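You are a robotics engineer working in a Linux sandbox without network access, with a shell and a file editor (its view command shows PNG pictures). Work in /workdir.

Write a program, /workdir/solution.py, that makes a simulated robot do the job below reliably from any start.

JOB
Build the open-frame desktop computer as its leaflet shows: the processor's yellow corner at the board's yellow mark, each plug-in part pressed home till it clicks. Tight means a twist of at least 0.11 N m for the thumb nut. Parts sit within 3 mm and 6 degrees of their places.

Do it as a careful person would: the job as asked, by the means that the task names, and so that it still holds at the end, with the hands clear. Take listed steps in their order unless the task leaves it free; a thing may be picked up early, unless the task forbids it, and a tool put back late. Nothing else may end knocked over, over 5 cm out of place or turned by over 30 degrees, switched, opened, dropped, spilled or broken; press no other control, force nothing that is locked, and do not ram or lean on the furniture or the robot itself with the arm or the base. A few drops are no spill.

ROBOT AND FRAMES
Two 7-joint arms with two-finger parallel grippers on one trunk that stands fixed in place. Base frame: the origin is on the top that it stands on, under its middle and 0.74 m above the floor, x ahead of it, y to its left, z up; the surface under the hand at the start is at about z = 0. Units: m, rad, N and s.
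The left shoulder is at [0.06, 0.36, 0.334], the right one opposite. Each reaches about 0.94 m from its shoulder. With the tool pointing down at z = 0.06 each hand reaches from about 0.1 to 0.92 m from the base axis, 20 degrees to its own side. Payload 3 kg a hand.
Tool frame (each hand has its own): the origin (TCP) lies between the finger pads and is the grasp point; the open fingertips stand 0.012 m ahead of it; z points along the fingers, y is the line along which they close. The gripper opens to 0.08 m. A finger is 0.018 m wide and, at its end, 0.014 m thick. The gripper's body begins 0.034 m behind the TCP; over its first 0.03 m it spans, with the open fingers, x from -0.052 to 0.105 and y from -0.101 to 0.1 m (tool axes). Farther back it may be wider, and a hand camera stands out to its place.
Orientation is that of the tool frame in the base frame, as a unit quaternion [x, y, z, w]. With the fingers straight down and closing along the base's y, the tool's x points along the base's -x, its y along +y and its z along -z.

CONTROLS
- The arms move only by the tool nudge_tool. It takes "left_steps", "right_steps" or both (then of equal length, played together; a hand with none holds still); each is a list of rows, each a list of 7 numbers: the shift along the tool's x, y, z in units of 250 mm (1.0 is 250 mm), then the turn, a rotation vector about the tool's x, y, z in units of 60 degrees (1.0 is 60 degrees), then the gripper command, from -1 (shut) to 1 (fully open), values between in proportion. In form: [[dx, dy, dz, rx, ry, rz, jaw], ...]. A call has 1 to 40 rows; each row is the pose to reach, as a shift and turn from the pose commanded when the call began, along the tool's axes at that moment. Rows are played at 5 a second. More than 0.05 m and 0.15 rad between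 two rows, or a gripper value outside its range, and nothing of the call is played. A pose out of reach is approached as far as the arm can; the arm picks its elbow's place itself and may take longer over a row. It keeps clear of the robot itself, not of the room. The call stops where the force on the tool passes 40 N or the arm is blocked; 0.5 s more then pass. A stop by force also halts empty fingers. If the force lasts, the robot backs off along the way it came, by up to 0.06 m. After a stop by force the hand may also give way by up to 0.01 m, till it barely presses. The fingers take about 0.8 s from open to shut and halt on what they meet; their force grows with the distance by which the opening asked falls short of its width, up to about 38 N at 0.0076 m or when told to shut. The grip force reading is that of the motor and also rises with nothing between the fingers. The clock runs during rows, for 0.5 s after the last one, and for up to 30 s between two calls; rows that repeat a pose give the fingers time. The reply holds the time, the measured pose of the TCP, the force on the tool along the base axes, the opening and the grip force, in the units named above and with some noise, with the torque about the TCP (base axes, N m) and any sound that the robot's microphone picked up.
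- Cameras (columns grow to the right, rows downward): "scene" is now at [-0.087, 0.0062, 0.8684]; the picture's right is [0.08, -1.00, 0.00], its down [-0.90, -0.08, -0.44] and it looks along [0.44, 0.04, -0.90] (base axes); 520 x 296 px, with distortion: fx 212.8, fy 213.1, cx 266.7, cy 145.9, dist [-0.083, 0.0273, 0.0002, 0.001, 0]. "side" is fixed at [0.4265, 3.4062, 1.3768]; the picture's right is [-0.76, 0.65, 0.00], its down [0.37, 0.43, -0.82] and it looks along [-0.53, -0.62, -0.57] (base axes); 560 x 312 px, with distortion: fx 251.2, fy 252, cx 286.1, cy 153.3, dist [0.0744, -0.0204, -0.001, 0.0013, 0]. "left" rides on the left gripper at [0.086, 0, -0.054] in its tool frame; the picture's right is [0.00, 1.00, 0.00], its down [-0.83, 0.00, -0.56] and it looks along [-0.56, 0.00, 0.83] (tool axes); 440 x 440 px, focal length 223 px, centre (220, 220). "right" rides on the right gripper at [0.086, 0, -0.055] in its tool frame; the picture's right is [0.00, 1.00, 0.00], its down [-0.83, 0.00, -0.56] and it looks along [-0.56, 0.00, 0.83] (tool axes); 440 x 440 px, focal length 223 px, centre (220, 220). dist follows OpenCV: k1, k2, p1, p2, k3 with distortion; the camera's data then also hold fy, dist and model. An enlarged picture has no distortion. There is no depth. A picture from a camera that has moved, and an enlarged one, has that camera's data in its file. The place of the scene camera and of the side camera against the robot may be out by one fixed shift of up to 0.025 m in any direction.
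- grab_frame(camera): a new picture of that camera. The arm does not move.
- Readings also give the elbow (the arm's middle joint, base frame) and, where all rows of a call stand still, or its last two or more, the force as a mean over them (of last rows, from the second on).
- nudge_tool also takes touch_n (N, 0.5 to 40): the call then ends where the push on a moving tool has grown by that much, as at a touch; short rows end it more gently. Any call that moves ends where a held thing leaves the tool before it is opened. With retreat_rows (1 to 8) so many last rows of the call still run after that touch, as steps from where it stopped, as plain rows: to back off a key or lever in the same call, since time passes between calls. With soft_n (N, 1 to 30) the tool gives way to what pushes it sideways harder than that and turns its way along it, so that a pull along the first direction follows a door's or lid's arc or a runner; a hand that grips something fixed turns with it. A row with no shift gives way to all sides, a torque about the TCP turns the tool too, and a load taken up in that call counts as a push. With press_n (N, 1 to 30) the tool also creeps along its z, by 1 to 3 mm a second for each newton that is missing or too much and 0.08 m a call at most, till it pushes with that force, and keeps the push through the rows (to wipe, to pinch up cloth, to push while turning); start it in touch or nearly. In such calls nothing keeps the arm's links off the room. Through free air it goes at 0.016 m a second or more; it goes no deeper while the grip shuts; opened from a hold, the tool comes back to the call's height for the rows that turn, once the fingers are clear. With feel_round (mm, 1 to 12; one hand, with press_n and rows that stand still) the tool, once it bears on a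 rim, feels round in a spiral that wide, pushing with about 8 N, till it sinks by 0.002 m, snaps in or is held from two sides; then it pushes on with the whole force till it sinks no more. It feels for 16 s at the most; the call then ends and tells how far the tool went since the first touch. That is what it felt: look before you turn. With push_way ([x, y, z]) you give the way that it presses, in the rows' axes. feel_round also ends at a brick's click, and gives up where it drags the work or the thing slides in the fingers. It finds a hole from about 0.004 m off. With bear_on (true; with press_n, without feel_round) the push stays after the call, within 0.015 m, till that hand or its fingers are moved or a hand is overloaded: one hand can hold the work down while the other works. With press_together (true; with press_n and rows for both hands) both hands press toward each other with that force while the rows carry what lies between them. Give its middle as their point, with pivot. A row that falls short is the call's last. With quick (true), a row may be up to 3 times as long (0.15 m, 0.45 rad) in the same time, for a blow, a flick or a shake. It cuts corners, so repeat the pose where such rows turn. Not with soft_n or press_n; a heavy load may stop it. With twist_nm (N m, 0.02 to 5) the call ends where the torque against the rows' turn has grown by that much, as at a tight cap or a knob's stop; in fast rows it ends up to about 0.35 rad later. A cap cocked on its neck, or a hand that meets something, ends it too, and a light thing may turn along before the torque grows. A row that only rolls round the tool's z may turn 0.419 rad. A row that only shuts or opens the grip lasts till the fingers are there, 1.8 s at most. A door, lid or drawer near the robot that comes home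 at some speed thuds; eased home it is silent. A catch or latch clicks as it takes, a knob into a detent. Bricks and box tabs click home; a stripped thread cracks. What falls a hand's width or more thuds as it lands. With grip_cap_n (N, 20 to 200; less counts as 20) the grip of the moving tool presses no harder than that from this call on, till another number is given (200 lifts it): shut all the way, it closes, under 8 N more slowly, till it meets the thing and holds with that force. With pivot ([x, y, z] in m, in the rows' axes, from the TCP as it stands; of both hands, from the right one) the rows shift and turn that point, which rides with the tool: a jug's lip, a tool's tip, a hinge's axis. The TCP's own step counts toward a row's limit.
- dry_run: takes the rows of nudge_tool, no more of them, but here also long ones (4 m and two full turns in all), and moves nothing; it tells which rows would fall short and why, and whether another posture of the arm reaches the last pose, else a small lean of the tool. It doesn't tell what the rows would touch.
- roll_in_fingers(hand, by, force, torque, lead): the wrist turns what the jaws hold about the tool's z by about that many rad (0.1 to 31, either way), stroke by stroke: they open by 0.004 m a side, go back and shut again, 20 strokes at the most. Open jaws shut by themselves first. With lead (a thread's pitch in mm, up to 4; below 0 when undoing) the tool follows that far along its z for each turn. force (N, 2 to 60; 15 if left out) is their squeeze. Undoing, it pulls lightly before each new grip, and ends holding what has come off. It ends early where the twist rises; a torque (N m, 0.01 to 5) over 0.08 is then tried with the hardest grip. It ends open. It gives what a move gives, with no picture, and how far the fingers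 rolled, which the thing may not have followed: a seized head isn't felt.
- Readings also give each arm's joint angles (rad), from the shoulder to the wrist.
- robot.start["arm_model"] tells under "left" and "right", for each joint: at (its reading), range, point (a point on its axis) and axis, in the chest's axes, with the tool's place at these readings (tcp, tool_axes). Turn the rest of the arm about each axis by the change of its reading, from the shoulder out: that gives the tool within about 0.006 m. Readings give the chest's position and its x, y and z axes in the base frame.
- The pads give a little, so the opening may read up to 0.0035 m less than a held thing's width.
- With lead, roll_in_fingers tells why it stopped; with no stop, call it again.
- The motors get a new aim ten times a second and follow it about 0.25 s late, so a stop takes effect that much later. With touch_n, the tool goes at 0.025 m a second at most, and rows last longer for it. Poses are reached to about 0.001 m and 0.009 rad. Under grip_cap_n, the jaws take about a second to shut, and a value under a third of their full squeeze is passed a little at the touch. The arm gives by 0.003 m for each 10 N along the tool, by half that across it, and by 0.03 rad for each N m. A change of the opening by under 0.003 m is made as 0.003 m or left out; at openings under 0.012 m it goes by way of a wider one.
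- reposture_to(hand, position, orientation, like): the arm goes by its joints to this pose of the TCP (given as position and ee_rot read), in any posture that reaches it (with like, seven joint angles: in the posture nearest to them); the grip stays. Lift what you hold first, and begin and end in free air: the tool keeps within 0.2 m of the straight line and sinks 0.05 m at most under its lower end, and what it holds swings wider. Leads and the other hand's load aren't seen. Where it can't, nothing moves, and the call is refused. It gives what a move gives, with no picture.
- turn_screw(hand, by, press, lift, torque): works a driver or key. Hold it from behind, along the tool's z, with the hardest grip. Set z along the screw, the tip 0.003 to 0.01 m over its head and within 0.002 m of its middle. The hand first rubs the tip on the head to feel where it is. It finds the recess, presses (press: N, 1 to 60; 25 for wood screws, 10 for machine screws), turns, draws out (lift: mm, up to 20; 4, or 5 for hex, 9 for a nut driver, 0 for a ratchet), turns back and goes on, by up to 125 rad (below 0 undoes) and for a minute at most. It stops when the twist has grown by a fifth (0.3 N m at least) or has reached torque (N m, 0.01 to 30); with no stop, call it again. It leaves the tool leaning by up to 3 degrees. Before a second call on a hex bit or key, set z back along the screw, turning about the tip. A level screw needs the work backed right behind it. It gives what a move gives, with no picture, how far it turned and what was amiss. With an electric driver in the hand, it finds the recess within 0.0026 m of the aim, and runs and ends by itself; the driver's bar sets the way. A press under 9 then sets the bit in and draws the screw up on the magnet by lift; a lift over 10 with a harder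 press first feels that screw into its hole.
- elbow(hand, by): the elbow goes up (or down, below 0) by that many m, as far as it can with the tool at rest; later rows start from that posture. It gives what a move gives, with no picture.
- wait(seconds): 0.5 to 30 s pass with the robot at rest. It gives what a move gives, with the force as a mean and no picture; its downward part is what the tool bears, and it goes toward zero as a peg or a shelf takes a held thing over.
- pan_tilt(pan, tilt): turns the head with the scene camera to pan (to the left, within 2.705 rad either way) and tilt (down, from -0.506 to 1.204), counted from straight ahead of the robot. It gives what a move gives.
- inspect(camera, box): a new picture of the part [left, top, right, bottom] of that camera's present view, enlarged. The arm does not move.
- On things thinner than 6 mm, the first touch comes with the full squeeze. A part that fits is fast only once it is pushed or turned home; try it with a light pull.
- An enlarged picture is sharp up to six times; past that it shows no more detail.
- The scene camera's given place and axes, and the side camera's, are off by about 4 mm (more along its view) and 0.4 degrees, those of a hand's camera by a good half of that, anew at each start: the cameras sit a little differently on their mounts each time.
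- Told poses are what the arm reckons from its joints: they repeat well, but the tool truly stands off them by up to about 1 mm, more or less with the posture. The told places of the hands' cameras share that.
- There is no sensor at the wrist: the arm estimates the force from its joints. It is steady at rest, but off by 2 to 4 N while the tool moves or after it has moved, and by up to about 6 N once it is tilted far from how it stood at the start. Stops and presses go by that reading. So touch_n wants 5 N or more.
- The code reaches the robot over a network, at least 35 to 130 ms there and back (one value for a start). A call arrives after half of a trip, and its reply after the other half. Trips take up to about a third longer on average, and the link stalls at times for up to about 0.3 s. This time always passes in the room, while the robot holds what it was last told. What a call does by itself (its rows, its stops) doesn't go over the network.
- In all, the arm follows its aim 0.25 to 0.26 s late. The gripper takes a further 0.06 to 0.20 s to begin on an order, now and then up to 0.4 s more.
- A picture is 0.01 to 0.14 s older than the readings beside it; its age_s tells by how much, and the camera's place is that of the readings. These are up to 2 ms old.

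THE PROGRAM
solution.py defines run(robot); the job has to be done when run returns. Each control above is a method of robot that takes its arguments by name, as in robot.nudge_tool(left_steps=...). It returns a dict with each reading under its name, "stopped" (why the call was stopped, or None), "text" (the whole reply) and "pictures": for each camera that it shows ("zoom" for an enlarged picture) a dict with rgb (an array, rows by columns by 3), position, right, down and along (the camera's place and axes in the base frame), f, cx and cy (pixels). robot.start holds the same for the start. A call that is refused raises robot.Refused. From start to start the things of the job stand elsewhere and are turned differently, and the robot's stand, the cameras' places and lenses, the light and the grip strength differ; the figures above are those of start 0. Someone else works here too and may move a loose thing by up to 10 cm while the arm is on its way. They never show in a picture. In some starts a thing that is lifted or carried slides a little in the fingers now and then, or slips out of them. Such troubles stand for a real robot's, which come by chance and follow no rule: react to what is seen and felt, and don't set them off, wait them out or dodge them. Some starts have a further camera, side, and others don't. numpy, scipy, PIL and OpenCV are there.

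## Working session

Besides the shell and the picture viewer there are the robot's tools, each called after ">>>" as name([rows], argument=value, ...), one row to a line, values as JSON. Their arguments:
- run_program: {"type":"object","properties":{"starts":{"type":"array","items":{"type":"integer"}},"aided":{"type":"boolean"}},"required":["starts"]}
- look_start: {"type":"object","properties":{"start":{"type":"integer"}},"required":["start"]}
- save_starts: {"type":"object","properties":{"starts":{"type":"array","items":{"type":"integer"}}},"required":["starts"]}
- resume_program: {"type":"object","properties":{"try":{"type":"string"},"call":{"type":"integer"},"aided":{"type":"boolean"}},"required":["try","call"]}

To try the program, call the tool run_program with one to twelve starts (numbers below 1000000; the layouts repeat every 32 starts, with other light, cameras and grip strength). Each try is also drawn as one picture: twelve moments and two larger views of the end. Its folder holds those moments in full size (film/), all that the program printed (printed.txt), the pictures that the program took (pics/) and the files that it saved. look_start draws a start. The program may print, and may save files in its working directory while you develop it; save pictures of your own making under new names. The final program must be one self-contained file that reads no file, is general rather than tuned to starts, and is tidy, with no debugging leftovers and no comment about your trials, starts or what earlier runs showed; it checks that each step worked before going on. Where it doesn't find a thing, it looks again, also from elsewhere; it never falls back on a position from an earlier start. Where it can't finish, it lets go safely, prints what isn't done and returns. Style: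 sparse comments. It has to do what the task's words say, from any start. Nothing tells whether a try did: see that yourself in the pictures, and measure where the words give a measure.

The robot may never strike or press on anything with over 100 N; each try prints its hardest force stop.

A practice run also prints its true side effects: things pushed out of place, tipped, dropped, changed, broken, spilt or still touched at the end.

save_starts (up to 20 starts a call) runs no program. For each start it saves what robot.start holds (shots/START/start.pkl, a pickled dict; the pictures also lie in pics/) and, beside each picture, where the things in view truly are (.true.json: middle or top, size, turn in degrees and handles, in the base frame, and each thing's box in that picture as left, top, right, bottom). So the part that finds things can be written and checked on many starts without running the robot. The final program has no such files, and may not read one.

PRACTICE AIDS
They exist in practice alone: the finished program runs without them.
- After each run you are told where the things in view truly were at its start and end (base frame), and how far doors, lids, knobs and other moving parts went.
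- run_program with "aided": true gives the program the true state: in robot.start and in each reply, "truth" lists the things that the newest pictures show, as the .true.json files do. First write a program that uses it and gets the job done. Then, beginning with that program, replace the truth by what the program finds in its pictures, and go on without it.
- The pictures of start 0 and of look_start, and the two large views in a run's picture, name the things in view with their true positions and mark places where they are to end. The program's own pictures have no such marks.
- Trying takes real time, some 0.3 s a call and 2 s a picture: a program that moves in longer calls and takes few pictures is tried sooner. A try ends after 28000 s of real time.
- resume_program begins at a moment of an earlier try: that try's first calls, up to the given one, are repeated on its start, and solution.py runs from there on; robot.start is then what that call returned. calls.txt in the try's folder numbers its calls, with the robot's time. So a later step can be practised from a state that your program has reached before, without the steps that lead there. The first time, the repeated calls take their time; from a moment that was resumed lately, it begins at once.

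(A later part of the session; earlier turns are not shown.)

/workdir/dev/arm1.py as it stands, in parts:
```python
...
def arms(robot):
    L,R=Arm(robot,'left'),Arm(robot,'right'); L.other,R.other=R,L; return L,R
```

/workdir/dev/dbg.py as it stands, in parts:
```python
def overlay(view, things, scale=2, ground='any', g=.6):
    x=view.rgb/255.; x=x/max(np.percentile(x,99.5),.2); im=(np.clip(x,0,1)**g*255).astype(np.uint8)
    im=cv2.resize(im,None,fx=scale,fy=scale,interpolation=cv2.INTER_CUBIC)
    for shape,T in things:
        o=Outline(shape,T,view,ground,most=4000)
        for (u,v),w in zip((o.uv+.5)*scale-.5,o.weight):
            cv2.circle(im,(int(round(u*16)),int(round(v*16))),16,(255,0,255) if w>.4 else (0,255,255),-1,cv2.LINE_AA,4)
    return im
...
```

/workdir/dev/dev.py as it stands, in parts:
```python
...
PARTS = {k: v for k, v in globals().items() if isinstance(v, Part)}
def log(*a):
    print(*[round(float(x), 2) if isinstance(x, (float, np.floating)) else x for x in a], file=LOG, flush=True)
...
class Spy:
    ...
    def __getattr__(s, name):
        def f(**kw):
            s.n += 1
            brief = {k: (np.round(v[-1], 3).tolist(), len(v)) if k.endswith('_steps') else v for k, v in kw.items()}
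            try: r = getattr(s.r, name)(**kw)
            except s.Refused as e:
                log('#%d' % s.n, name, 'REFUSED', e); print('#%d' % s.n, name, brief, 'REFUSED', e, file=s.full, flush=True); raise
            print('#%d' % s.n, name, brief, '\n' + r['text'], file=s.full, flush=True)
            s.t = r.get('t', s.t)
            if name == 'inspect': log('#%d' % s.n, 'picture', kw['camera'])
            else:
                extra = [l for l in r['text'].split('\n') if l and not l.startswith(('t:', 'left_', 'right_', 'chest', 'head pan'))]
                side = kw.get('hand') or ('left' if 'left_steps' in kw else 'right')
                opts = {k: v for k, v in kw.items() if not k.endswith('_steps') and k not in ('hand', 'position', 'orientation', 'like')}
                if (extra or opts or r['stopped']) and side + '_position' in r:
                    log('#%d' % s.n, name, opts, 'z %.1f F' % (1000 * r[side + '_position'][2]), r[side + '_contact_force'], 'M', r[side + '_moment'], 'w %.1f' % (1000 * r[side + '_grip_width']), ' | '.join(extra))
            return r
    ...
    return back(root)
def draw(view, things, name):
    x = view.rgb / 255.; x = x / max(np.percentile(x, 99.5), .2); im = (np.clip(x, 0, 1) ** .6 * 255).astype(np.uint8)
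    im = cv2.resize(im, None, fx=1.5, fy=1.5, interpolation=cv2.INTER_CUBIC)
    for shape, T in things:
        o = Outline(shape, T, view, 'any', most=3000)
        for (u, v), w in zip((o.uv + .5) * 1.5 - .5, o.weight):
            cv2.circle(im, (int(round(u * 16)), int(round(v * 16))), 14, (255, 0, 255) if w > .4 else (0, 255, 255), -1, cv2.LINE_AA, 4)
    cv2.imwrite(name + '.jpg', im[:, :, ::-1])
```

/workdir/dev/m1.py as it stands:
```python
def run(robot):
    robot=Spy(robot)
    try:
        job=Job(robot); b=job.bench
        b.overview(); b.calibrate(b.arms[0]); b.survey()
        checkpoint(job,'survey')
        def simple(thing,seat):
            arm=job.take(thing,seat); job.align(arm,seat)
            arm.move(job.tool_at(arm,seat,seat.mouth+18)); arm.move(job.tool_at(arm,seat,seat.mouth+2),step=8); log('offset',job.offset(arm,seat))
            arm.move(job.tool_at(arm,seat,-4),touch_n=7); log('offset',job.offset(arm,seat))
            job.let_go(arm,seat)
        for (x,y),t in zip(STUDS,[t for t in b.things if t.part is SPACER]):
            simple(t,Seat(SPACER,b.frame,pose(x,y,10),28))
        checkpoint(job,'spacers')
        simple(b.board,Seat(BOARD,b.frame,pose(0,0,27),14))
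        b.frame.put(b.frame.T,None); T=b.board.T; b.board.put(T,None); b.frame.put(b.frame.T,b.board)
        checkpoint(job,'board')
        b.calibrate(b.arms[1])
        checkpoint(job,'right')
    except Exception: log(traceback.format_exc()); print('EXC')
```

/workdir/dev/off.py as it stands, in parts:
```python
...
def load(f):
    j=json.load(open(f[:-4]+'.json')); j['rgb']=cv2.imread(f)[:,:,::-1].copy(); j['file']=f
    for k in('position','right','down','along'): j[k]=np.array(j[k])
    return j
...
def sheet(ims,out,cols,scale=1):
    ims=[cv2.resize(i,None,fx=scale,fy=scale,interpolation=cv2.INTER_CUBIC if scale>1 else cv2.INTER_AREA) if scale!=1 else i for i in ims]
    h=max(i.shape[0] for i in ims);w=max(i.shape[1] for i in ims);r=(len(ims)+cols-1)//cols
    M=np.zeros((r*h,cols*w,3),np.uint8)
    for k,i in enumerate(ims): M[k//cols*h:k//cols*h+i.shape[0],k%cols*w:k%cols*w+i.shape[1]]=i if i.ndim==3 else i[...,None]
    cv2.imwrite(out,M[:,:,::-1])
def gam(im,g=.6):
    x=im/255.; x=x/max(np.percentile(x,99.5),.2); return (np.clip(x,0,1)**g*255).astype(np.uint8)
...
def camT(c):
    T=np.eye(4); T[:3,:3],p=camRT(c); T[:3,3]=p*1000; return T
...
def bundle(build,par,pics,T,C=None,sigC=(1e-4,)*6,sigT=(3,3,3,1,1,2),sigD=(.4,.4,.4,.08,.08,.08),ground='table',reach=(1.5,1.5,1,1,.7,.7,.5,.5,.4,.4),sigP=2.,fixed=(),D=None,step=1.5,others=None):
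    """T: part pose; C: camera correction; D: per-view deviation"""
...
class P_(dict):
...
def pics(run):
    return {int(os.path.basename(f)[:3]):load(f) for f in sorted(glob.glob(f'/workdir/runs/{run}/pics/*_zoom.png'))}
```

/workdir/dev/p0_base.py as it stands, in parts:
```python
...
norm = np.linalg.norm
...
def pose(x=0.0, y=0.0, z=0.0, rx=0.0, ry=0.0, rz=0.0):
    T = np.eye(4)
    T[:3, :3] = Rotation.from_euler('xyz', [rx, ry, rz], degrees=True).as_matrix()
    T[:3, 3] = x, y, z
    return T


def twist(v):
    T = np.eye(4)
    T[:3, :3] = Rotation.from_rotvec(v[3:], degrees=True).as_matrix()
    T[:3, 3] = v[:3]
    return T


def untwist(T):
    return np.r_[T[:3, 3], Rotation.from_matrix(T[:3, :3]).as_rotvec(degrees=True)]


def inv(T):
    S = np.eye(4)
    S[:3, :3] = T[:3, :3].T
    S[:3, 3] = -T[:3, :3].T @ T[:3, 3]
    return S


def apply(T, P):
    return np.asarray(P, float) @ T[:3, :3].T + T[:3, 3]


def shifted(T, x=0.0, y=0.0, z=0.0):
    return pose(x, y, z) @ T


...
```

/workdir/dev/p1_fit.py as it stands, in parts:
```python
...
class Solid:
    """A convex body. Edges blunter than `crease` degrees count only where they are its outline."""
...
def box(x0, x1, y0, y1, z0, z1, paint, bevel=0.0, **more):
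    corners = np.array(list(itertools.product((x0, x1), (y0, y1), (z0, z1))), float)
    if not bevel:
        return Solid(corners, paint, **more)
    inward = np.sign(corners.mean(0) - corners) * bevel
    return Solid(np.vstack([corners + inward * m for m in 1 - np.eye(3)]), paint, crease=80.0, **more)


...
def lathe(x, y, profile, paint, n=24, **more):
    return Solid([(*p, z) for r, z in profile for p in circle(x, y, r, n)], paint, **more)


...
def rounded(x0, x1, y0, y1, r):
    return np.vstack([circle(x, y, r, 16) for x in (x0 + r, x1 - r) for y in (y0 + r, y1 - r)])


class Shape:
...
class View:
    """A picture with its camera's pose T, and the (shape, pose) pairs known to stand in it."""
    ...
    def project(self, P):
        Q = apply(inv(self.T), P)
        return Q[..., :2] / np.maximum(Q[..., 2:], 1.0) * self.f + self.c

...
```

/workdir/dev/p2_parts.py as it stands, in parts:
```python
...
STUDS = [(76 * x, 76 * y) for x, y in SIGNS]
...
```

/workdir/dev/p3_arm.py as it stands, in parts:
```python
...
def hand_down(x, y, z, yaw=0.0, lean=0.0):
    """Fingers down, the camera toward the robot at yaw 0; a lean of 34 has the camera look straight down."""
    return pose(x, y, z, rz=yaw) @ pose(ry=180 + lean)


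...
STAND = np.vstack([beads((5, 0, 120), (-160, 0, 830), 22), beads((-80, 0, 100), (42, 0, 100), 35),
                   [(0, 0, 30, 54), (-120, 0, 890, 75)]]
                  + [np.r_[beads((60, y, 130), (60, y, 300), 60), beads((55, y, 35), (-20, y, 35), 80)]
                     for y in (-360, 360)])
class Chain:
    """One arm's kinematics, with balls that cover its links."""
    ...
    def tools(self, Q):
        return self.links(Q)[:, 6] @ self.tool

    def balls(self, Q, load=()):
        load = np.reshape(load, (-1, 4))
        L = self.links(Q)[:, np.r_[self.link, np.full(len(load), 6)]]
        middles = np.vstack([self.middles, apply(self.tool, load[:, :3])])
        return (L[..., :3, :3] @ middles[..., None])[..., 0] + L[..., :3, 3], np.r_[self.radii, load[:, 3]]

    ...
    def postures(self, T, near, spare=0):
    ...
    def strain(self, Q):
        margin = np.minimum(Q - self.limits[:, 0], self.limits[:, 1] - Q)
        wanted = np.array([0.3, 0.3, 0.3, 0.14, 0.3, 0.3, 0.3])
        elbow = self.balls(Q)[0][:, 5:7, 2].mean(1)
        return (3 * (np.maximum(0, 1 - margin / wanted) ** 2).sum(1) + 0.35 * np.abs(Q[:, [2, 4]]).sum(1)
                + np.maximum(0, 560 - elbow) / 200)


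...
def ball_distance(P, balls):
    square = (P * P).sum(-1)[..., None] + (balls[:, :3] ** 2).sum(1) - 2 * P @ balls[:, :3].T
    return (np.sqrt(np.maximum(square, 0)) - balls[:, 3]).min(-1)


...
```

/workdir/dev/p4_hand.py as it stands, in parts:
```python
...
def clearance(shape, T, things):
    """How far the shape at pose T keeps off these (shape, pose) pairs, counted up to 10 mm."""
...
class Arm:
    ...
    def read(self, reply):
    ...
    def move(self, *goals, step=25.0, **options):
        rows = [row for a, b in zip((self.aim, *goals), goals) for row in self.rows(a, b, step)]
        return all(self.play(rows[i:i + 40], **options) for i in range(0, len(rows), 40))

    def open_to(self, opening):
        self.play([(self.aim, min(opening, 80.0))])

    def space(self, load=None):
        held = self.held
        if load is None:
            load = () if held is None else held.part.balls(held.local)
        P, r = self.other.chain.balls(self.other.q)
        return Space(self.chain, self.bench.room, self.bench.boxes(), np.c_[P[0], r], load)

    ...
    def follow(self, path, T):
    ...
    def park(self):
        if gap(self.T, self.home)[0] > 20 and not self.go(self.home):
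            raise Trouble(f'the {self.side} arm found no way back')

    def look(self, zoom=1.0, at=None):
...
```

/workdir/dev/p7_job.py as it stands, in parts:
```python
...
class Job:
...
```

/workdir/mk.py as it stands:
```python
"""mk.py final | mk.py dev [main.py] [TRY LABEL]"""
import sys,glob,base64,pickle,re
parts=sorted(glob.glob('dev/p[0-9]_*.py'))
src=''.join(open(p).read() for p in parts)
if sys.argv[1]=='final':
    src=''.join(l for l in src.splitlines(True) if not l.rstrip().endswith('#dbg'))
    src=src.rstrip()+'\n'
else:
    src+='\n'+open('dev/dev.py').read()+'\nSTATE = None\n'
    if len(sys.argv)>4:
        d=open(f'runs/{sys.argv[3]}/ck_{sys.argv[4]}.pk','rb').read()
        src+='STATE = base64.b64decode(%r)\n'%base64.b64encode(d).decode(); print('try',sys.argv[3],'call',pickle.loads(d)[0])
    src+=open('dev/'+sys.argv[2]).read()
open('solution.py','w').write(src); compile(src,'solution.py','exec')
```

```bash
cd /workdir; python3 - <<'E'
s=open('dev/dev.py').read()
s=s.replace("'chest', 'head pan'))]","'chest', 'head pan', 'left joints allow', 'right joints allow'))]")
s=s.replace("' | '.join(extra))","' | '.join(extra).replace('the force on the tool changed by as much as was asked', 'TOUCH').replace(\"; the commanded pose now lies on the row's line, as far along as the tool got\", ' (on line)'))")
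s=s.replace("if name == 'inspect': log('#%d' % s.n, 'picture', kw['camera'])","if name == 'inspect': pass").replace("if (extra or opts or r['stopped'])","if (extra or set(opts) - {'touch_n'} or r['stopped'])")
s+='''
def dump(tag, robot, views, shape, T0, T):
    names = {id(p.shape): k for k, p in PARTS.items()}
    def name(sh): return names.get(id(sh)) or [(s.points, s.paint) for s in sh.solids]
    pickle.dump(dict(shape=name(shape), T0=T0, T=T, views=[dict(rgb=v.rgb, f=v.f, c=v.c, T=v.T, others=[(name(s), X) for s, X in v.others]) for v in views]), open('%03d_%s.pk' % (robot.n, tag), 'wb'))
'''
a=s.index('def draw('); b=s.index('def dump(')
s=s[:a]+s[b:]
open('dev/dev.py','w').write(s)
E
cat >> dev/off.py <<'E'
import pickle
def case(f):
    d=pickle.load(open(f,'rb')); sh=lambda n: globals()[n].shape if isinstance(n,str) else Shape([Solid(p,c,weight=0) for p,c in n])
    vs=[View(dict(rgb=v['rgb'],f=v['f'],cx=v['c'][0]+.5,cy=v['c'][1]+.5),v['T'],[(sh(n),X) for n,X in v['others']]) for v in d['views']]
    return sh(d['shape']),d['T0'],d['T'],vs,d['shape']
E
cat > sh.py <<'E'
"""sh.py RUN pattern... : overlays of dumped fits -> v/a.png"""
import sys; sys.path.insert(0,'dev')
from off import *
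ims=[]
for pat in sys.argv[2:]:
    for f in sorted(glob.glob(f'runs/{sys.argv[1]}/{pat}*.pk')):
        sh,T0,T,vs,n=case(f)
        for v in vs:
            im=overlay(v,[(sh,T)],1.0).copy(); cv2.putText(im,os.path.basename(f)[:-3],(2,14),0,.5,(255,255,0),1); ims.append(im)
sheet(ims,'v/a.png',min(4,len(ims)),.9 if len(ims)>6 else 1)
E
cat > dev/m2.py <<'E'
def run(robot):
    robot=Spy(robot)
    try:
        job=Job(robot); b=job.bench
        b.room=[(pose(1200,0,0),np.array([560,2000,2000]))]; A=b.arms[0]; A.park()
        for ang,r,z,yaw in [(-50,290,110,0),(-50,270,70,0),(-50,240,70,0),(-60,200,70,90),(-60,200,110,90),(-50,310,110,0),(-50,290,70,-90),(50,290,110,0),(50,240,70,90),(-80,170,70,0),(0,290,105,0),(0,270,105,0)]:
            T=hand_down(60+r*np.cos(np.radians(ang)),360+r*np.sin(np.radians(ang)),z,yaw)
            sp=A.space(); Q=A.chain.postures(T,A.q,300)
            if not len(Q): log('none'); continue
            c=sp.clearance(Q); s=A.chain.strain(Q)+np.maximum(0,30-c)/15+100*(c<0); q=Q[s.argmin()]
            path=sp.path(A.q,q); log('target',ang,r,z,yaw,q,'cost',s.min(),'clear',c[s.argmin()],'path',path and len(path))
            if not path or s.min()>100: continue
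            stops=[x for a,e in zip(path,path[1:]) for x in np.linspace(a,e,int(np.abs(e-a)[:6].max()/0.5)+2)[1:]]
            for x in stops:
                ok=A.follow([x,x],A.chain.tools(x)[0])
                if not ok or np.abs(A.q-x).max()>.05: log('  at',x,ok,'clear',sp.clearance(x)[0],'off',A.q-x)
            if ok:
                G=A.aim; A.move(shifted(G,z=-40)); log('  down',untwist(inv(shifted(G,z=-40))@A.T),A.q) if z>100 or ang else 0
                A.move(shifted(G,z=20)); log('  up',untwist(inv(shifted(G,z=20))@A.T),A.q)
            A.park()
    except Exception: log(traceback.format_exc()); print('EXC')
E
python3 mk.py dev m2.py
```

```text
(no output)
```

>>> run_program(starts=[0])

```text
start 0: the program ran to its end; ended at 156 s after 105 calls; force stops 0; side effects: none; picture: runs/012_start0/film.png
truly, at the start (base frame, m): open computer frame middle [0.363, 0.08, 0.019], turned -91.0 degrees; main board middle [0.346, 0.33, 0.036], turned -92.0 degrees; brass spacer middle [0.515, 0.217, 0.007], turned 65.0 degrees; brass spacer middle [0.544, 0.466, 0.007], turned 140.0 degrees; processor middle [0.53, 0.299, 0.002], turned 92.0 degrees; thumb nut middle [0.395, 0.43, 0.005], turned 117.0 degrees; thumb nut middle [0.587, 0.47, 0.005], turned 130.0 degrees; memory module middle [0.396, -0.092, 0.026], turned -90.0 degrees; memory module middle [0.396, -0.13, 0.026], turned -90.0 degrees; graphics card middle [0.158, -0.147, 0.01], turned 89.0 degrees; power module middle [0.421, -0.175, 0.029], turned -90.0 degrees; power button module middle [0.282, -0.291, 0.016], turned -79.0 degrees; drive module middle [0.516, -0.189, 0.007], turned -74.0 degrees; heat sink middle [0.541, 0.085, 0.02], turned -90.0 degrees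; cooling fan middle [0.534, -0.063, 0.007], turned -91.0 degrees; computer leaflet middle [0.683, 0.09, 0.133], turned -90.0 degrees
truly, at the end (base frame, m): open computer frame middle [0.363, 0.08, 0.019], turned -91.0 degrees; main board middle [0.346, 0.33, 0.036], turned -92.0 degrees; brass spacer middle [0.515, 0.217, 0.007], turned 65.0 degrees; brass spacer middle [0.544, 0.466, 0.007], turned 140.0 degrees; processor middle [0.53, 0.299, 0.002], turned 92.0 degrees; thumb nut middle [0.395, 0.43, 0.005], turned 117.0 degrees; thumb nut middle [0.587, 0.47, 0.005], turned 130.0 degrees; memory module middle [0.396, -0.092, 0.026], turned -90.0 degrees; memory module middle [0.396, -0.13, 0.026], turned -90.0 degrees; graphics card middle [0.158, -0.147, 0.01], turned 89.0 degrees; power module middle [0.421, -0.175, 0.029], turned -90.0 degrees; power button module middle [0.282, -0.291, 0.016], turned -79.0 degrees; drive module middle [0.516, -0.189, 0.007], turned -74.0 degrees; heat sink middle [0.541, 0.085, 0.02], turned -90.0 degrees; cooling fan middle [0.534, -0.063, 0.007], turned -91.0 degrees; computer leaflet middle [0.683, 0.09, 0.133], turned -90.0 degrees
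```

```bash
cd /workdir; cat runs/012_start0/log.txt | cut -c1-260
```

```text
target -50 290 110 0 [-0.24 -0.86  1.51  2.95  1.34  0.89  0.02] cost 1.45 clear 61.2 path 2
  at [-0.18 -0.93  1.13  2.85  1.01  1.1   0.01] True clear 86.5 off [ 0.03  0.05 -0.03  0.   -0.04 -0.04  0.03]
  at [-0.24 -0.86  1.51  2.95  1.34  0.89  0.02] True clear 61.2 off [ 0.01  0.06 -0.02  0.   -0.03 -0.05  0.01]
  down [ 0.51 -0.55  0.1   0.11  0.11  0.34] [-0.43 -0.73  1.74  2.9   1.48  0.72 -0.08]
  up [ 0.11 -0.35 -0.4   0.11  0.   -0.11] [-0.14 -0.84  1.37  2.96  1.22  0.89  0.08]
target -50 270 70 0 [ 0.33  0.31  0.71  2.63  2.51 -0.34 -1.52] cost 1.28 clear 58.0 path 2
  at [ 0.33  0.31  0.71  2.63  2.51 -0.34 -1.52] True clear 58.0 off [-0.04  0.    0.06  0.02 -0.07 -0.    0.08]
  down [ 0.35  0.33 -0.1   0.23  0.    0.23] [ 0.61  0.38  0.48  2.66  2.24 -0.22 -1.19]
  up [ 0.75  0.33  0.6   0.11 -0.34  0.34] [ 0.1   0.28  0.94  2.64  2.51 -0.4  -1.53]
target -50 240 70 0 [ 1.41  0.24 -0.71  2.72 -2.56 -0.29 -2.99] cost 1.15 clear 58.0 path 2
  at [ 0.94 -0.22 -0.47  2.66 -1.71  0.39 -1.99] True clear 130.14 off [-0.06  0.01  0.06  0.    0.01 -0.01 -0.  ]
  at [ 1.17  0.01 -0.59  2.69 -2.13  0.05 -2.49] True clear 94.75 off [-0.26 -0.    0.26  0.   -0.    0.   -0.  ]
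  at [ 1.41  0.24 -0.71  2.72 -2.56 -0.29 -2.99] True clear 58.0 off [-0.05 -0.01  0.06 -0.01 -0.06  0.    0.06]
  down [ 0.47  0.05  0.3  -0.34  0.   -0.  ] [ 0.98  0.34 -0.32  2.71 -2.44 -0.15 -3.16]
  up [ 0.47  0.75 -0.1  -0.11  0.11 -0.11] [ 1.54  0.19 -0.8   2.7  -2.73 -0.34 -2.78]
target -60 200 70 90 [ 1.69  0.17 -0.87  2.85 -2.52 -0.22 -1.34] cost 1.19 clear 58.0 path 2
  at [ 1.41 -0.05 -0.72  2.8  -2.1   0.1  -1.12] True clear 100.24 off [-0.1   0.01  0.11 -0.   -0.04 -0.01  0.04]
  at [ 1.69  0.17 -0.87  2.85 -2.52 -0.22 -1.34] True clear 58.0 off [-0.07 -0.01  0.08 -0.01 -0.06  0.    0.07]
  down [-0.11 -0.1  -0.1   0.   -0.16 -0.  ] [ 0.84  0.26 -0.11  2.86 -2.33 -0.04 -1.65]
  up [ 0.39  0.4   0.   -0.16  0.16 -0.16] [ 2.1   0.13 -1.23  2.83 -2.67 -0.29 -1.15]
target -60 200 110 90 [ 2.62 -0.2  -1.37  2.85  2.6  -0.38  0.19] cost 1.9 clear 39.3 path 2
  at [ 1.74 -0.51 -0.92  2.75  1.73  0.33  0.13] True clear 143.15 off [-0.07  0.04  0.06  0.    0.01  0.05  0.01]
  at [ 2.18 -0.35 -1.15  2.8   2.17 -0.03  0.16] True clear 77.0 off [-0.04  0.02  0.05  0.01 -0.04  0.02  0.06]
#49 nudge_tool {} z 87.5 F [1.2, -0.2, 0.4] M [-0.06, 0.11, 0.05] w 79.9 left hand out of reach, approached as far as the arm can: row 2 (row 2: joint 1, 4 at its end (1 is at the shoulder); short by 0.018 m and 0.0 rad)
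  down [  0.49   0.3  -17.5   -0.08   0.08  -0.32] [ 2.86 -0.48 -1.51  2.99  1.91 -0.51  0.98]
  up [ -0.11   0.1  -17.2    0.24   0.24  -0.16] [ 2.34 -0.39 -1.04  2.87  2.48 -0.57  0.34]
target -50 310 110 0 [ 2.03 -0.59 -1.46  2.91 -1.15  0.65  1.64] cost 0.93 clear 92.88 path 2
  at [ 0.81 -0.92 -0.59  2.69 -0.46  1.3   0.65] True clear 135.25 off [-0.05  0.03  0.04  0.    0.04 -0.02 -0.04]
  at [ 1.62 -0.7  -1.17  2.83 -0.92  0.87  1.31] True clear 130.29 off [-0.05  0.06  0.06  0.01  0.07 -0.05 -0.05]
#58 reposture_to REFUSED it found no way there; nothing moved
  at [ 2.03 -0.59 -1.46  2.91 -1.15  0.65  1.64] False clear 92.88 off [-0.46 -0.05  0.35 -0.06  0.3   0.17 -0.37]
target -50 290 70 -90 [-0.92  0.59  1.39  2.91 -1.4   0.59  0.23] cost 1.0 clear 58.0 path 2
  at [-0.69  0.16  1.04  2.82 -1.05  0.88  0.17] True clear 48.48 off [ 0.06 -0.02 -0.05  0.    0.01 -0.01 -0.01]
#64 reposture_to REFUSED it found no way there; nothing moved
  at [-0.92  0.59  1.39  2.91 -1.4   0.59  0.23] False clear 58.0 off [ 0.29 -0.45 -0.4  -0.09  0.36  0.28 -0.06]
target 50 290 110 0 [ 0.23 -0.83 -1.49  2.95 -1.32  0.86 -0.02] cost 1.42 clear 75.52 path 2
#69 reposture_to REFUSED it found no way there; nothing moved
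  at [ 0.23 -0.83 -1.49  2.95 -1.32  0.86 -0.02] False clear 75.52 off [-0.07 -0.11  0.49 -0.13  0.44  0.3   0.01]
target 50 240 70 90 [-1.4   0.24  0.7   2.71  2.57 -0.29 -1.73] cost 1.15 clear 58.0 path 2
  at [-1.17  0.01  0.58  2.68  2.14  0.05 -1.44] True clear 101.44 off [ 0.2  -0.   -0.2   0.01 -0.02  0.01  0.02]
  down [ 0.45 -0.23  0.2   0.08  0.08 -0.16] [-0.98  0.33  0.35  2.73  2.32 -0.14 -1.4 ]
  up [ 0.75  0.17 -0.   -0.08 -0.08  0.16] [-1.66  0.21  0.95  2.72  2.62 -0.35 -1.8 ]
target -80 170 70 0 [ 2.16  0.11 -1.02  2.94 -2.56 -0.17 -2.58] cost 3.11 clear 6.02 path 2
  at [ 1.08 -0.51 -0.51  2.74 -1.28  0.78 -1.29] True clear 149.1 off [-0.05  0.01  0.04  0.    0.02 -0.03 -0.01]
  at [ 1.44 -0.31 -0.68  2.81 -1.7   0.46 -1.72] True clear 123.3 off [-0.07  0.01  0.07 -0.    0.01 -0.02 -0.  ]
  at [ 1.8  -0.1  -0.85  2.87 -2.13  0.14 -2.15] True clear 53.27 off [-0.09  0.01  0.1  -0.   -0.01 -0.    0.02]
#87 reposture_to REFUSED it found no way there; nothing moved
  at [ 2.16  0.11 -1.02  2.94 -2.56 -0.17 -2.58] False clear 6.02 off [-0.45 -0.2   0.27 -0.07  0.42  0.31  0.45]
target 0 290 105 0 [ 1.12 -0.79 -1.52  2.95 -1.33  0.82  0.85] cost 1.36 clear 75.56 path 2
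  at [ 0.84 -0.87 -1.14  2.85 -0.99  1.05  0.64] True clear 123.61 off [-0.04  0.06  0.04  0.01  0.05 -0.05 -0.03]
#93 reposture_to REFUSED it found no way there; nothing moved
  at [ 1.12 -0.79 -1.52  2.95 -1.33  0.82  0.85] False clear 75.56 off [-0.32 -0.03  0.42 -0.09  0.38  0.18 -0.24]
target 0 270 105 0 [-0.88  0.26  1.03  2.62  2.61 -0.44 -2.52] cost 2.25 clear 93.0 path 2
  at [-0.73  0.02  0.86  2.61  2.17 -0.08 -2.1 ] True clear 138.51 off [ 0.16 -0.01 -0.15  0.02 -0.07  0.01  0.09]
  down [-0.1  -0.2  -0.2   0.    0.11 -0.11] [-0.61  0.34  0.8   2.65  2.37 -0.35 -2.23]
  up [ 0.3  -0.8  -0.   -0.11  0.   -0.  ] [-1.05  0.22  1.19  2.61  2.69 -0.49 -2.61]
```

```bash
cd /workdir; cat > t2.py <<'E'
import sys,pickle; sys.path.insert(0,'dev')
from off import *
exec(open('dev/p3_arm.py').read())
st=pickle.load(open('shots/0/start.pkl','rb'))
ch=Chain(st['arm_model']['left'],pose(*(1000*np.array(st['chest position']))))
ok=[[-0.24,-0.86,1.51,2.95,1.34,0.89,0.02],[1.69,0.17,-0.87,2.85,-2.52,-0.22,-1.34],[2.62,-0.2,-1.37,2.85,2.6,-0.38,0.19],[1.62,-0.7,-1.17,2.83,-0.92,0.87,1.31],[-0.69,0.16,1.04,2.82,-1.05,0.88,0.17],[1.8,-0.1,-0.85,2.87,-2.13,0.14,-2.15],[2.634,0.145,-1.499,3.004,0.958,0.183,0.185],[-0.171,0.195,1.365,2.944,2.206,-0.244,-1.03],[0,.29,0,2.93,0,-.08,0]]
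bad=[[2.03,-0.59,-1.46,2.91,-1.15,0.65,1.64],[-0.92,0.59,1.39,2.91,-1.4,0.59,0.23],[0.23,-0.83,-1.49,2.95,-1.32,0.86,-0.02],[2.16,0.11,-1.02,2.94,-2.56,-0.17,-2.58],[1.12,-0.79,-1.52,2.95,-1.33,0.82,0.85],[-1.943,0.602,1.68,2.96,-1.214,0.644,0.896]]
for n,Q in(('ok',ok),('bad',bad)):
  for q in Q:
    P,r=ch.balls(np.array(q)); P=P[0]
    d=norm(P[10:,None]-P[:3],axis=-1)-r[10:,None]-r[:3]; i,j=np.unravel_index(d.argmin(),d.shape)
    c=ball_distance(P[7:],STAND)-r[7:]
    print(n,q,'%.0f'%d.min(),i+10,j,'stand %.0f'%c.min(),c.argmin()+7,'low elbow %.0f'%P[5:7,2].min())
E
python3 t2.py; python3 - <<'E'
import sys; sys.path.insert(0,'/workdir/dev')
from off import *
P=pics('011_start0'); ks=[84,87,117,120,149,152,178,181]
print([k for k in P])
sheet([gam(P[k]['rgb']) for k in ks],'/workdir/v/a.png',4,.9)
E
```

```text
ok [-0.24, -0.86, 1.51, 2.95, 1.34, 0.89, 0.02] 11 13 0 stand 61 7 low elbow 502
ok [1.69, 0.17, -0.87, 2.85, -2.52, -0.22, -1.34] 63 16 1 stand 79 22 low elbow 629
ok [2.62, -0.2, -1.37, 2.85, 2.6, -0.38, 0.19] 37 16 1 stand 79 22 low elbow 636
ok [1.62, -0.7, -1.17, 2.83, -0.92, 0.87, 1.31] 70 12 1 stand 132 12 low elbow 564
ok [-0.69, 0.16, 1.04, 2.82, -1.05, 0.88, 0.17] 63 12 0 stand 118 12 low elbow 632
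ok [1.8, -0.1, -0.85, 2.87, -2.13, 0.14, -2.15] 55 12 1 stand 54 23 low elbow 650
ok [2.634, 0.145, -1.499, 3.004, 0.958, 0.183, 0.185] 4 13 1 stand 65 13 low elbow 638
ok [-0.171, 0.195, 1.365, 2.944, 2.206, -0.244, -1.03] 23 13 0 stand 51 22 low elbow 630
ok [0, 0.29, 0, 2.93, 0, -0.08, 0] 123 11 2 stand 117 14 low elbow 613
bad [2.03, -0.59, -1.46, 2.91, -1.15, 0.65, 1.64] 29 12 1 stand 92 12 low elbow 571
bad [-0.92, 0.59, 1.39, 2.91, -1.4, 0.59, 0.23] 22 12 0 stand 80 12 low elbow 558
bad [0.23, -0.83, -1.49, 2.95, -1.32, 0.86, -0.02] 11 12 1 stand 75 12 low elbow 512
bad [2.16, 0.11, -1.02, 2.94, -2.56, -0.17, -2.58] 27 16 1 stand 5 22 low elbow 638
bad [1.12, -0.79, -1.52, 2.95, -1.33, 0.82, 0.85] 11 12 1 stand 74 12 low elbow 521
bad [-1.943, 0.602, 1.68, 2.96, -1.214, 0.644, 0.896] 11 12 0 stand 74 12 low elbow 569
[6, 7, 10, 24, 27, 32, 36, 39, 42, 44, 46, 49, 51, 55, 57, 59, 62, 69, 72, 80, 84, 87, 88, 100, 104, 112, 117, 120, 121, 134, 137, 144, 149, 152, 153, 163, 167, 174, 178, 181, 182, 192, 195, 202, 205, 208, 209, 220, 223, 225, 228, 232, 234, 236]
```

View /workdir/v/a.png

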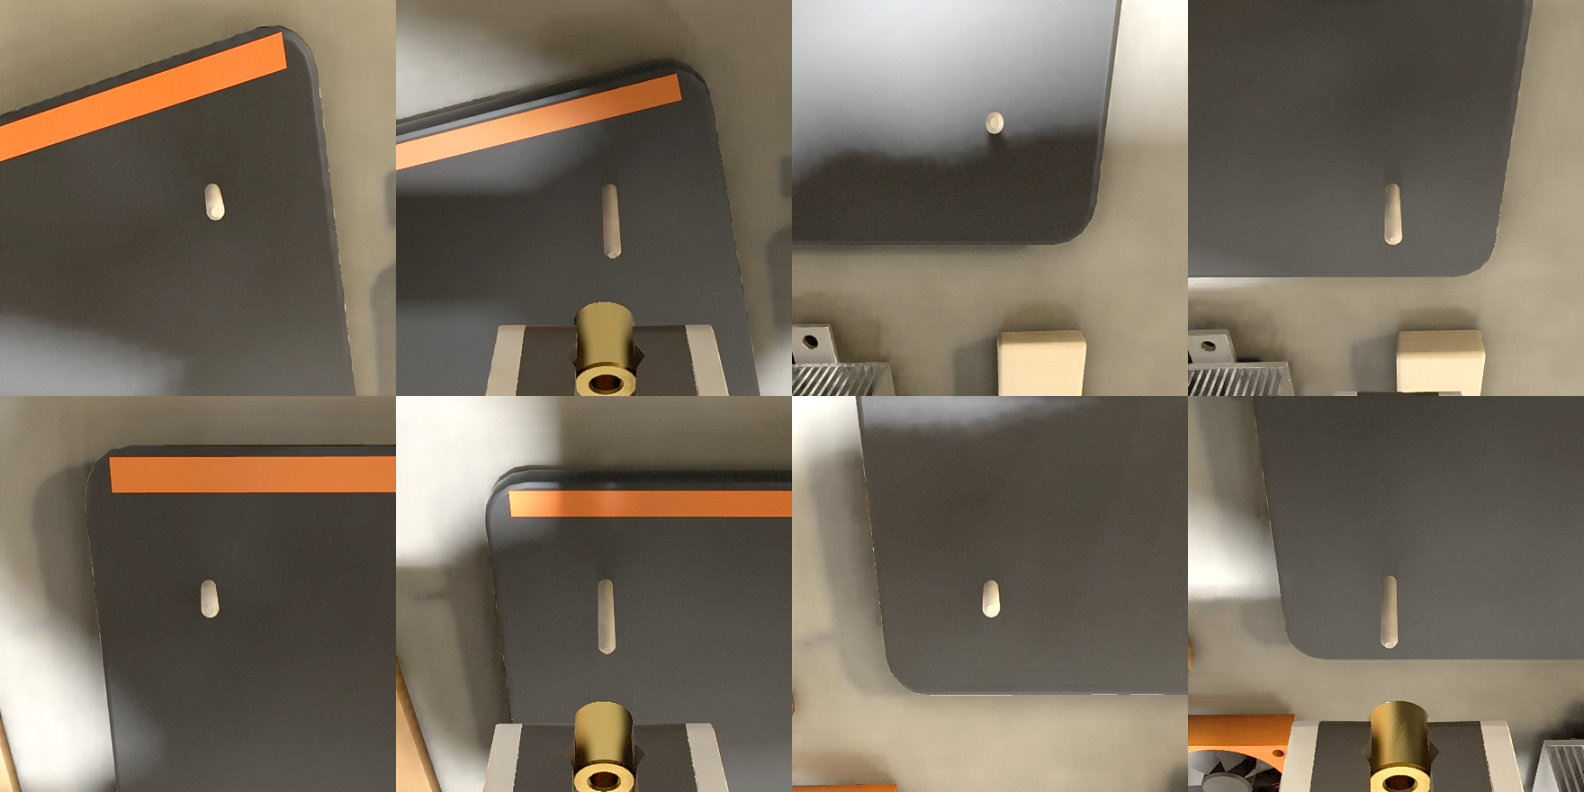

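```bash
cd /workdir; cat >> dev/off.py <<'E'
MOUNT = pose(86.0, 0, -54.5) @ pose(ry=-34.1) @ pose(rz=90)
def replay(run):
    """call number -> picture dict with corrected pose T and tool pose"""
    import re,ast
    P=list(pics(run).values()); out={}; tool={}; fix={}; k=0
    for l in open(f'/workdir/runs/{run}/log.txt'):
        m=re.match(r'calibration (left|right) \[(.*?)\]',l)
        if m: fix[m[1]]=MOUNT@twist(np.array(m[2].split(),float)[:6])@inv(MOUNT)
    for l in open(f'/workdir/runs/{run}/full.txt'):
        m=re.match(r'(left|right)_(position|ee_rot): (\[.*\])',l)
        if m:
            T=tool.setdefault(m[1],np.eye(4)); v=np.array(ast.literal_eval(m[3]))
            if m[2]=='position': T[:3,3]=1000*v
            else: T[:3,:3]=Rot.from_quat(v).as_matrix()
        m=re.match(r"#(\d+) inspect \{'camera': '(\w+)'",l)
        if m:
            c=P[k]; k+=1; c['T']=camT(c)
            if m[2] in tool: c['tool']=t=tool[m[2]].copy(); c['T']=t@fix.get(m[2],np.eye(4))@inv(t)@c['T']
            out[int(m[1])]=c
    return out
E
cat > t3.py <<'E'
import sys; sys.path.insert(0,'dev')
from off import *
R=replay('011_start0'); ks=[69,72,97,100,125,128,151,154]
def build(p):
    p=P_(p); h=p.h
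    so=[Solid([(*q,z) for d,z in((0,0),(0,p.cz),(p.c,10)) for q in rounded(-h+d,h-d,-h+d,h-d,p.r-d)],'frame',crease=80),box(-p.sx,p.sx,p.s0,p.s1,10,10.2,'stripe')]
    return so+[lathe(x*p.d/76,y*p.d/76,[(p.sr,10),(p.sr,p.z1),(p.tr,p.z2)],'white',16,crease=80) for x,y in STUDS]
par=dict(h=107.5,cz=8,c=2,r=11,sx=101,s0=-106.3,s1=-98.2,d=76,sr=2.05,z1=35.5,tr=1.0,z2=37.5)
ps=[R[k] for k in ks]
for sub in(ps,):
    par,T,C,D,views,sh=bundle(build,par,sub,pose(362.6,79.3,0,rz=-91.7),sigT=(3,3,.2,.05,.05,2),sigD=(.3,.3,.3,.08,.08,.08),reach=(3,2,1.5,1.5,1,1,.7,.7,.5,.5,.4,.4),step=1)
print(D)
sheet([overlay(v,[(sh,T)],1.2) for v in views[:2]+views[4:]],'v/a.png',3)
E
python3 t3.py
```

```text
h=107.57 cz=9.97 c=2.00? r=11.85 sx=100.66 s0=-105.47 s1=-97.73 d=75.96 sr=2.11 z1=35.53? tr=1.00? z2=37.50?
T [362.6, 78.97, 0.29, -0.04, -0.08, -91.22] C [-0. -0.  0. -0. -0.  0.] score 0.79
[[-0.081  0.152  0.092 -0.037 -0.062  0.062]
 [-0.465 -0.736  0.029  0.122 -0.047  0.058]
 [ 0.463 -0.078  0.043  0.027  0.044  0.114]
 [ 0.044 -0.383 -0.217  0.074  0.022  0.075]
 [-0.302  0.649  0.352 -0.136 -0.1    0.036]
 [-0.485 -0.3    0.25   0.05  -0.078  0.107]
 [ 0.576  0.489  0.105 -0.106  0.108  0.024]
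 [ 0.123 -0.049 -0.033 -0.     0.038  0.075]]
```

View /workdir/v/a.png

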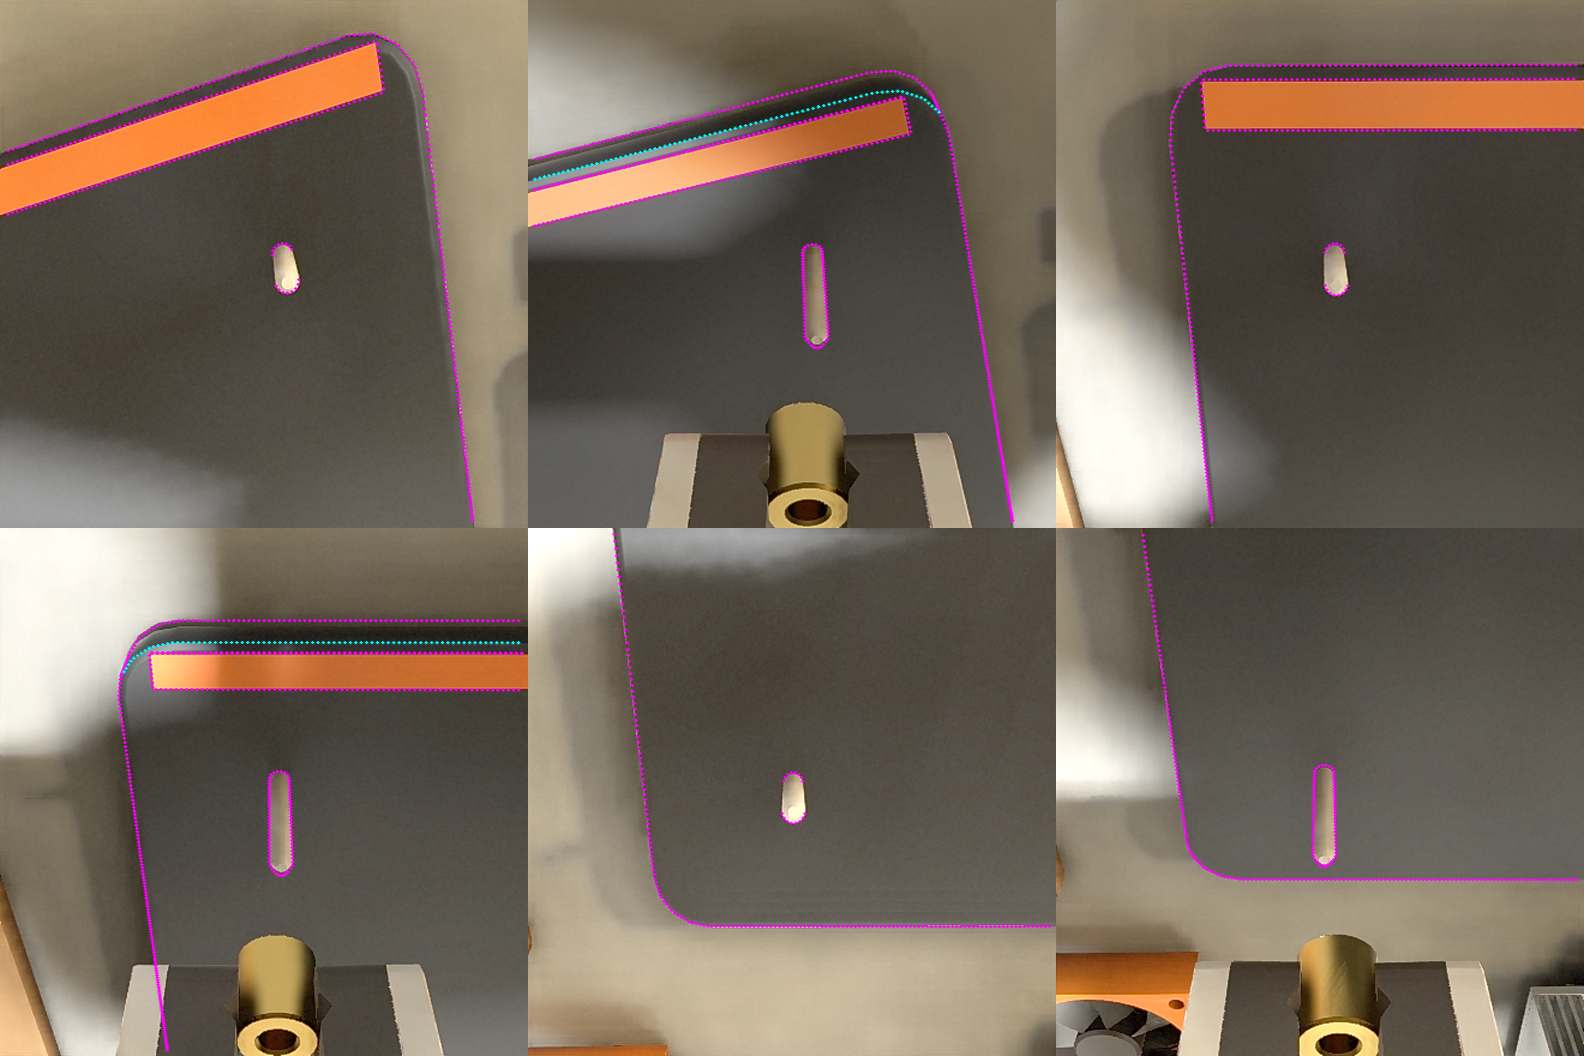

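```bash
cd /workdir; python3 - <<'E'
s=open('t3.py').read()
s=s.replace("sigT=(3,3,.2,","sigT=(3,3,2,").replace("cz=8,c=2,","cz=9,c=1,").replace("sheet([overlay(v,[(sh,T)],1.2) for v in views[:2]+views[4:]],'v/a.png',3)","""ims=[]
for v,k in zip(views,(0,0,1,1,2,2,3,3)):
    u=(v.project(apply(T,(*STUDS[k],26)))*4).astype(int); a=overlay(v,[(sh,T)],4); ims.append(a[max(0,u[1]-220):u[1]+220,u[0]-90:u[0]+90])
sheet(ims,'v/a.png',8)""")
open('t3.py','w').write(s)
E
python3 t3.py
```

```text
h=107.47 cz=8.70? c=1.10? r=11.75 sx=100.40 s0=-105.35 s1=-97.71 d=76.03 sr=2.10 z1=34.51? tr=0.28? z2=36.96?
T [362.15, 79.0, 2.28, 0.0, -0.09, -91.23] C [-0.  0.  0.  0. -0.  0.] score 0.81
[[-0.101 -0.075 -0.053  0.013 -0.068  0.07 ]
 [-0.479 -0.36   0.011  0.067 -0.025  0.071]
 [ 0.522 -0.303 -0.098  0.068  0.051  0.119]
 [ 0.106 -0.266 -0.189  0.091  0.035  0.094]
 [-0.289  0.448  0.142 -0.091 -0.108  0.045]
 [-0.487  0.097  0.262 -0.009 -0.08   0.12 ]
 [ 0.531  0.355  0.11  -0.074  0.098  0.014]
 [ 0.077  0.192 -0.048 -0.023  0.032  0.067]]
```

View /workdir/v/a.png

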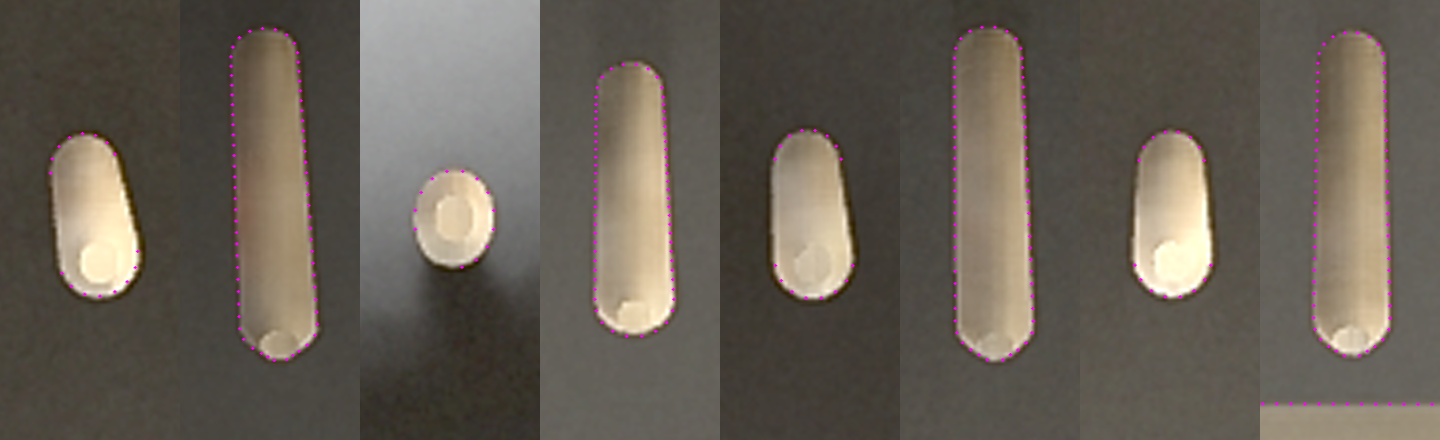

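```bash
cd /workdir
cat > dev/m2.py <<'E'
def run(robot):
    robot=Spy(robot)
    try:
        job=Job(robot); b=job.bench
        b.room=[(pose(1200,0,0),np.array([560,2000,2000]))]
        for A in b.arms:
            A.park()
            for w,z in((50,2.2),(12,4.5)):
                A.open_to(w); A.open_to(w); log('width',A.width); A.look(z,apply(A.T,(9,0,3)))
    except Exception: log(traceback.format_exc()); print('EXC')
E
python3 mk.py dev m2.py
```

```text
(no output)
```

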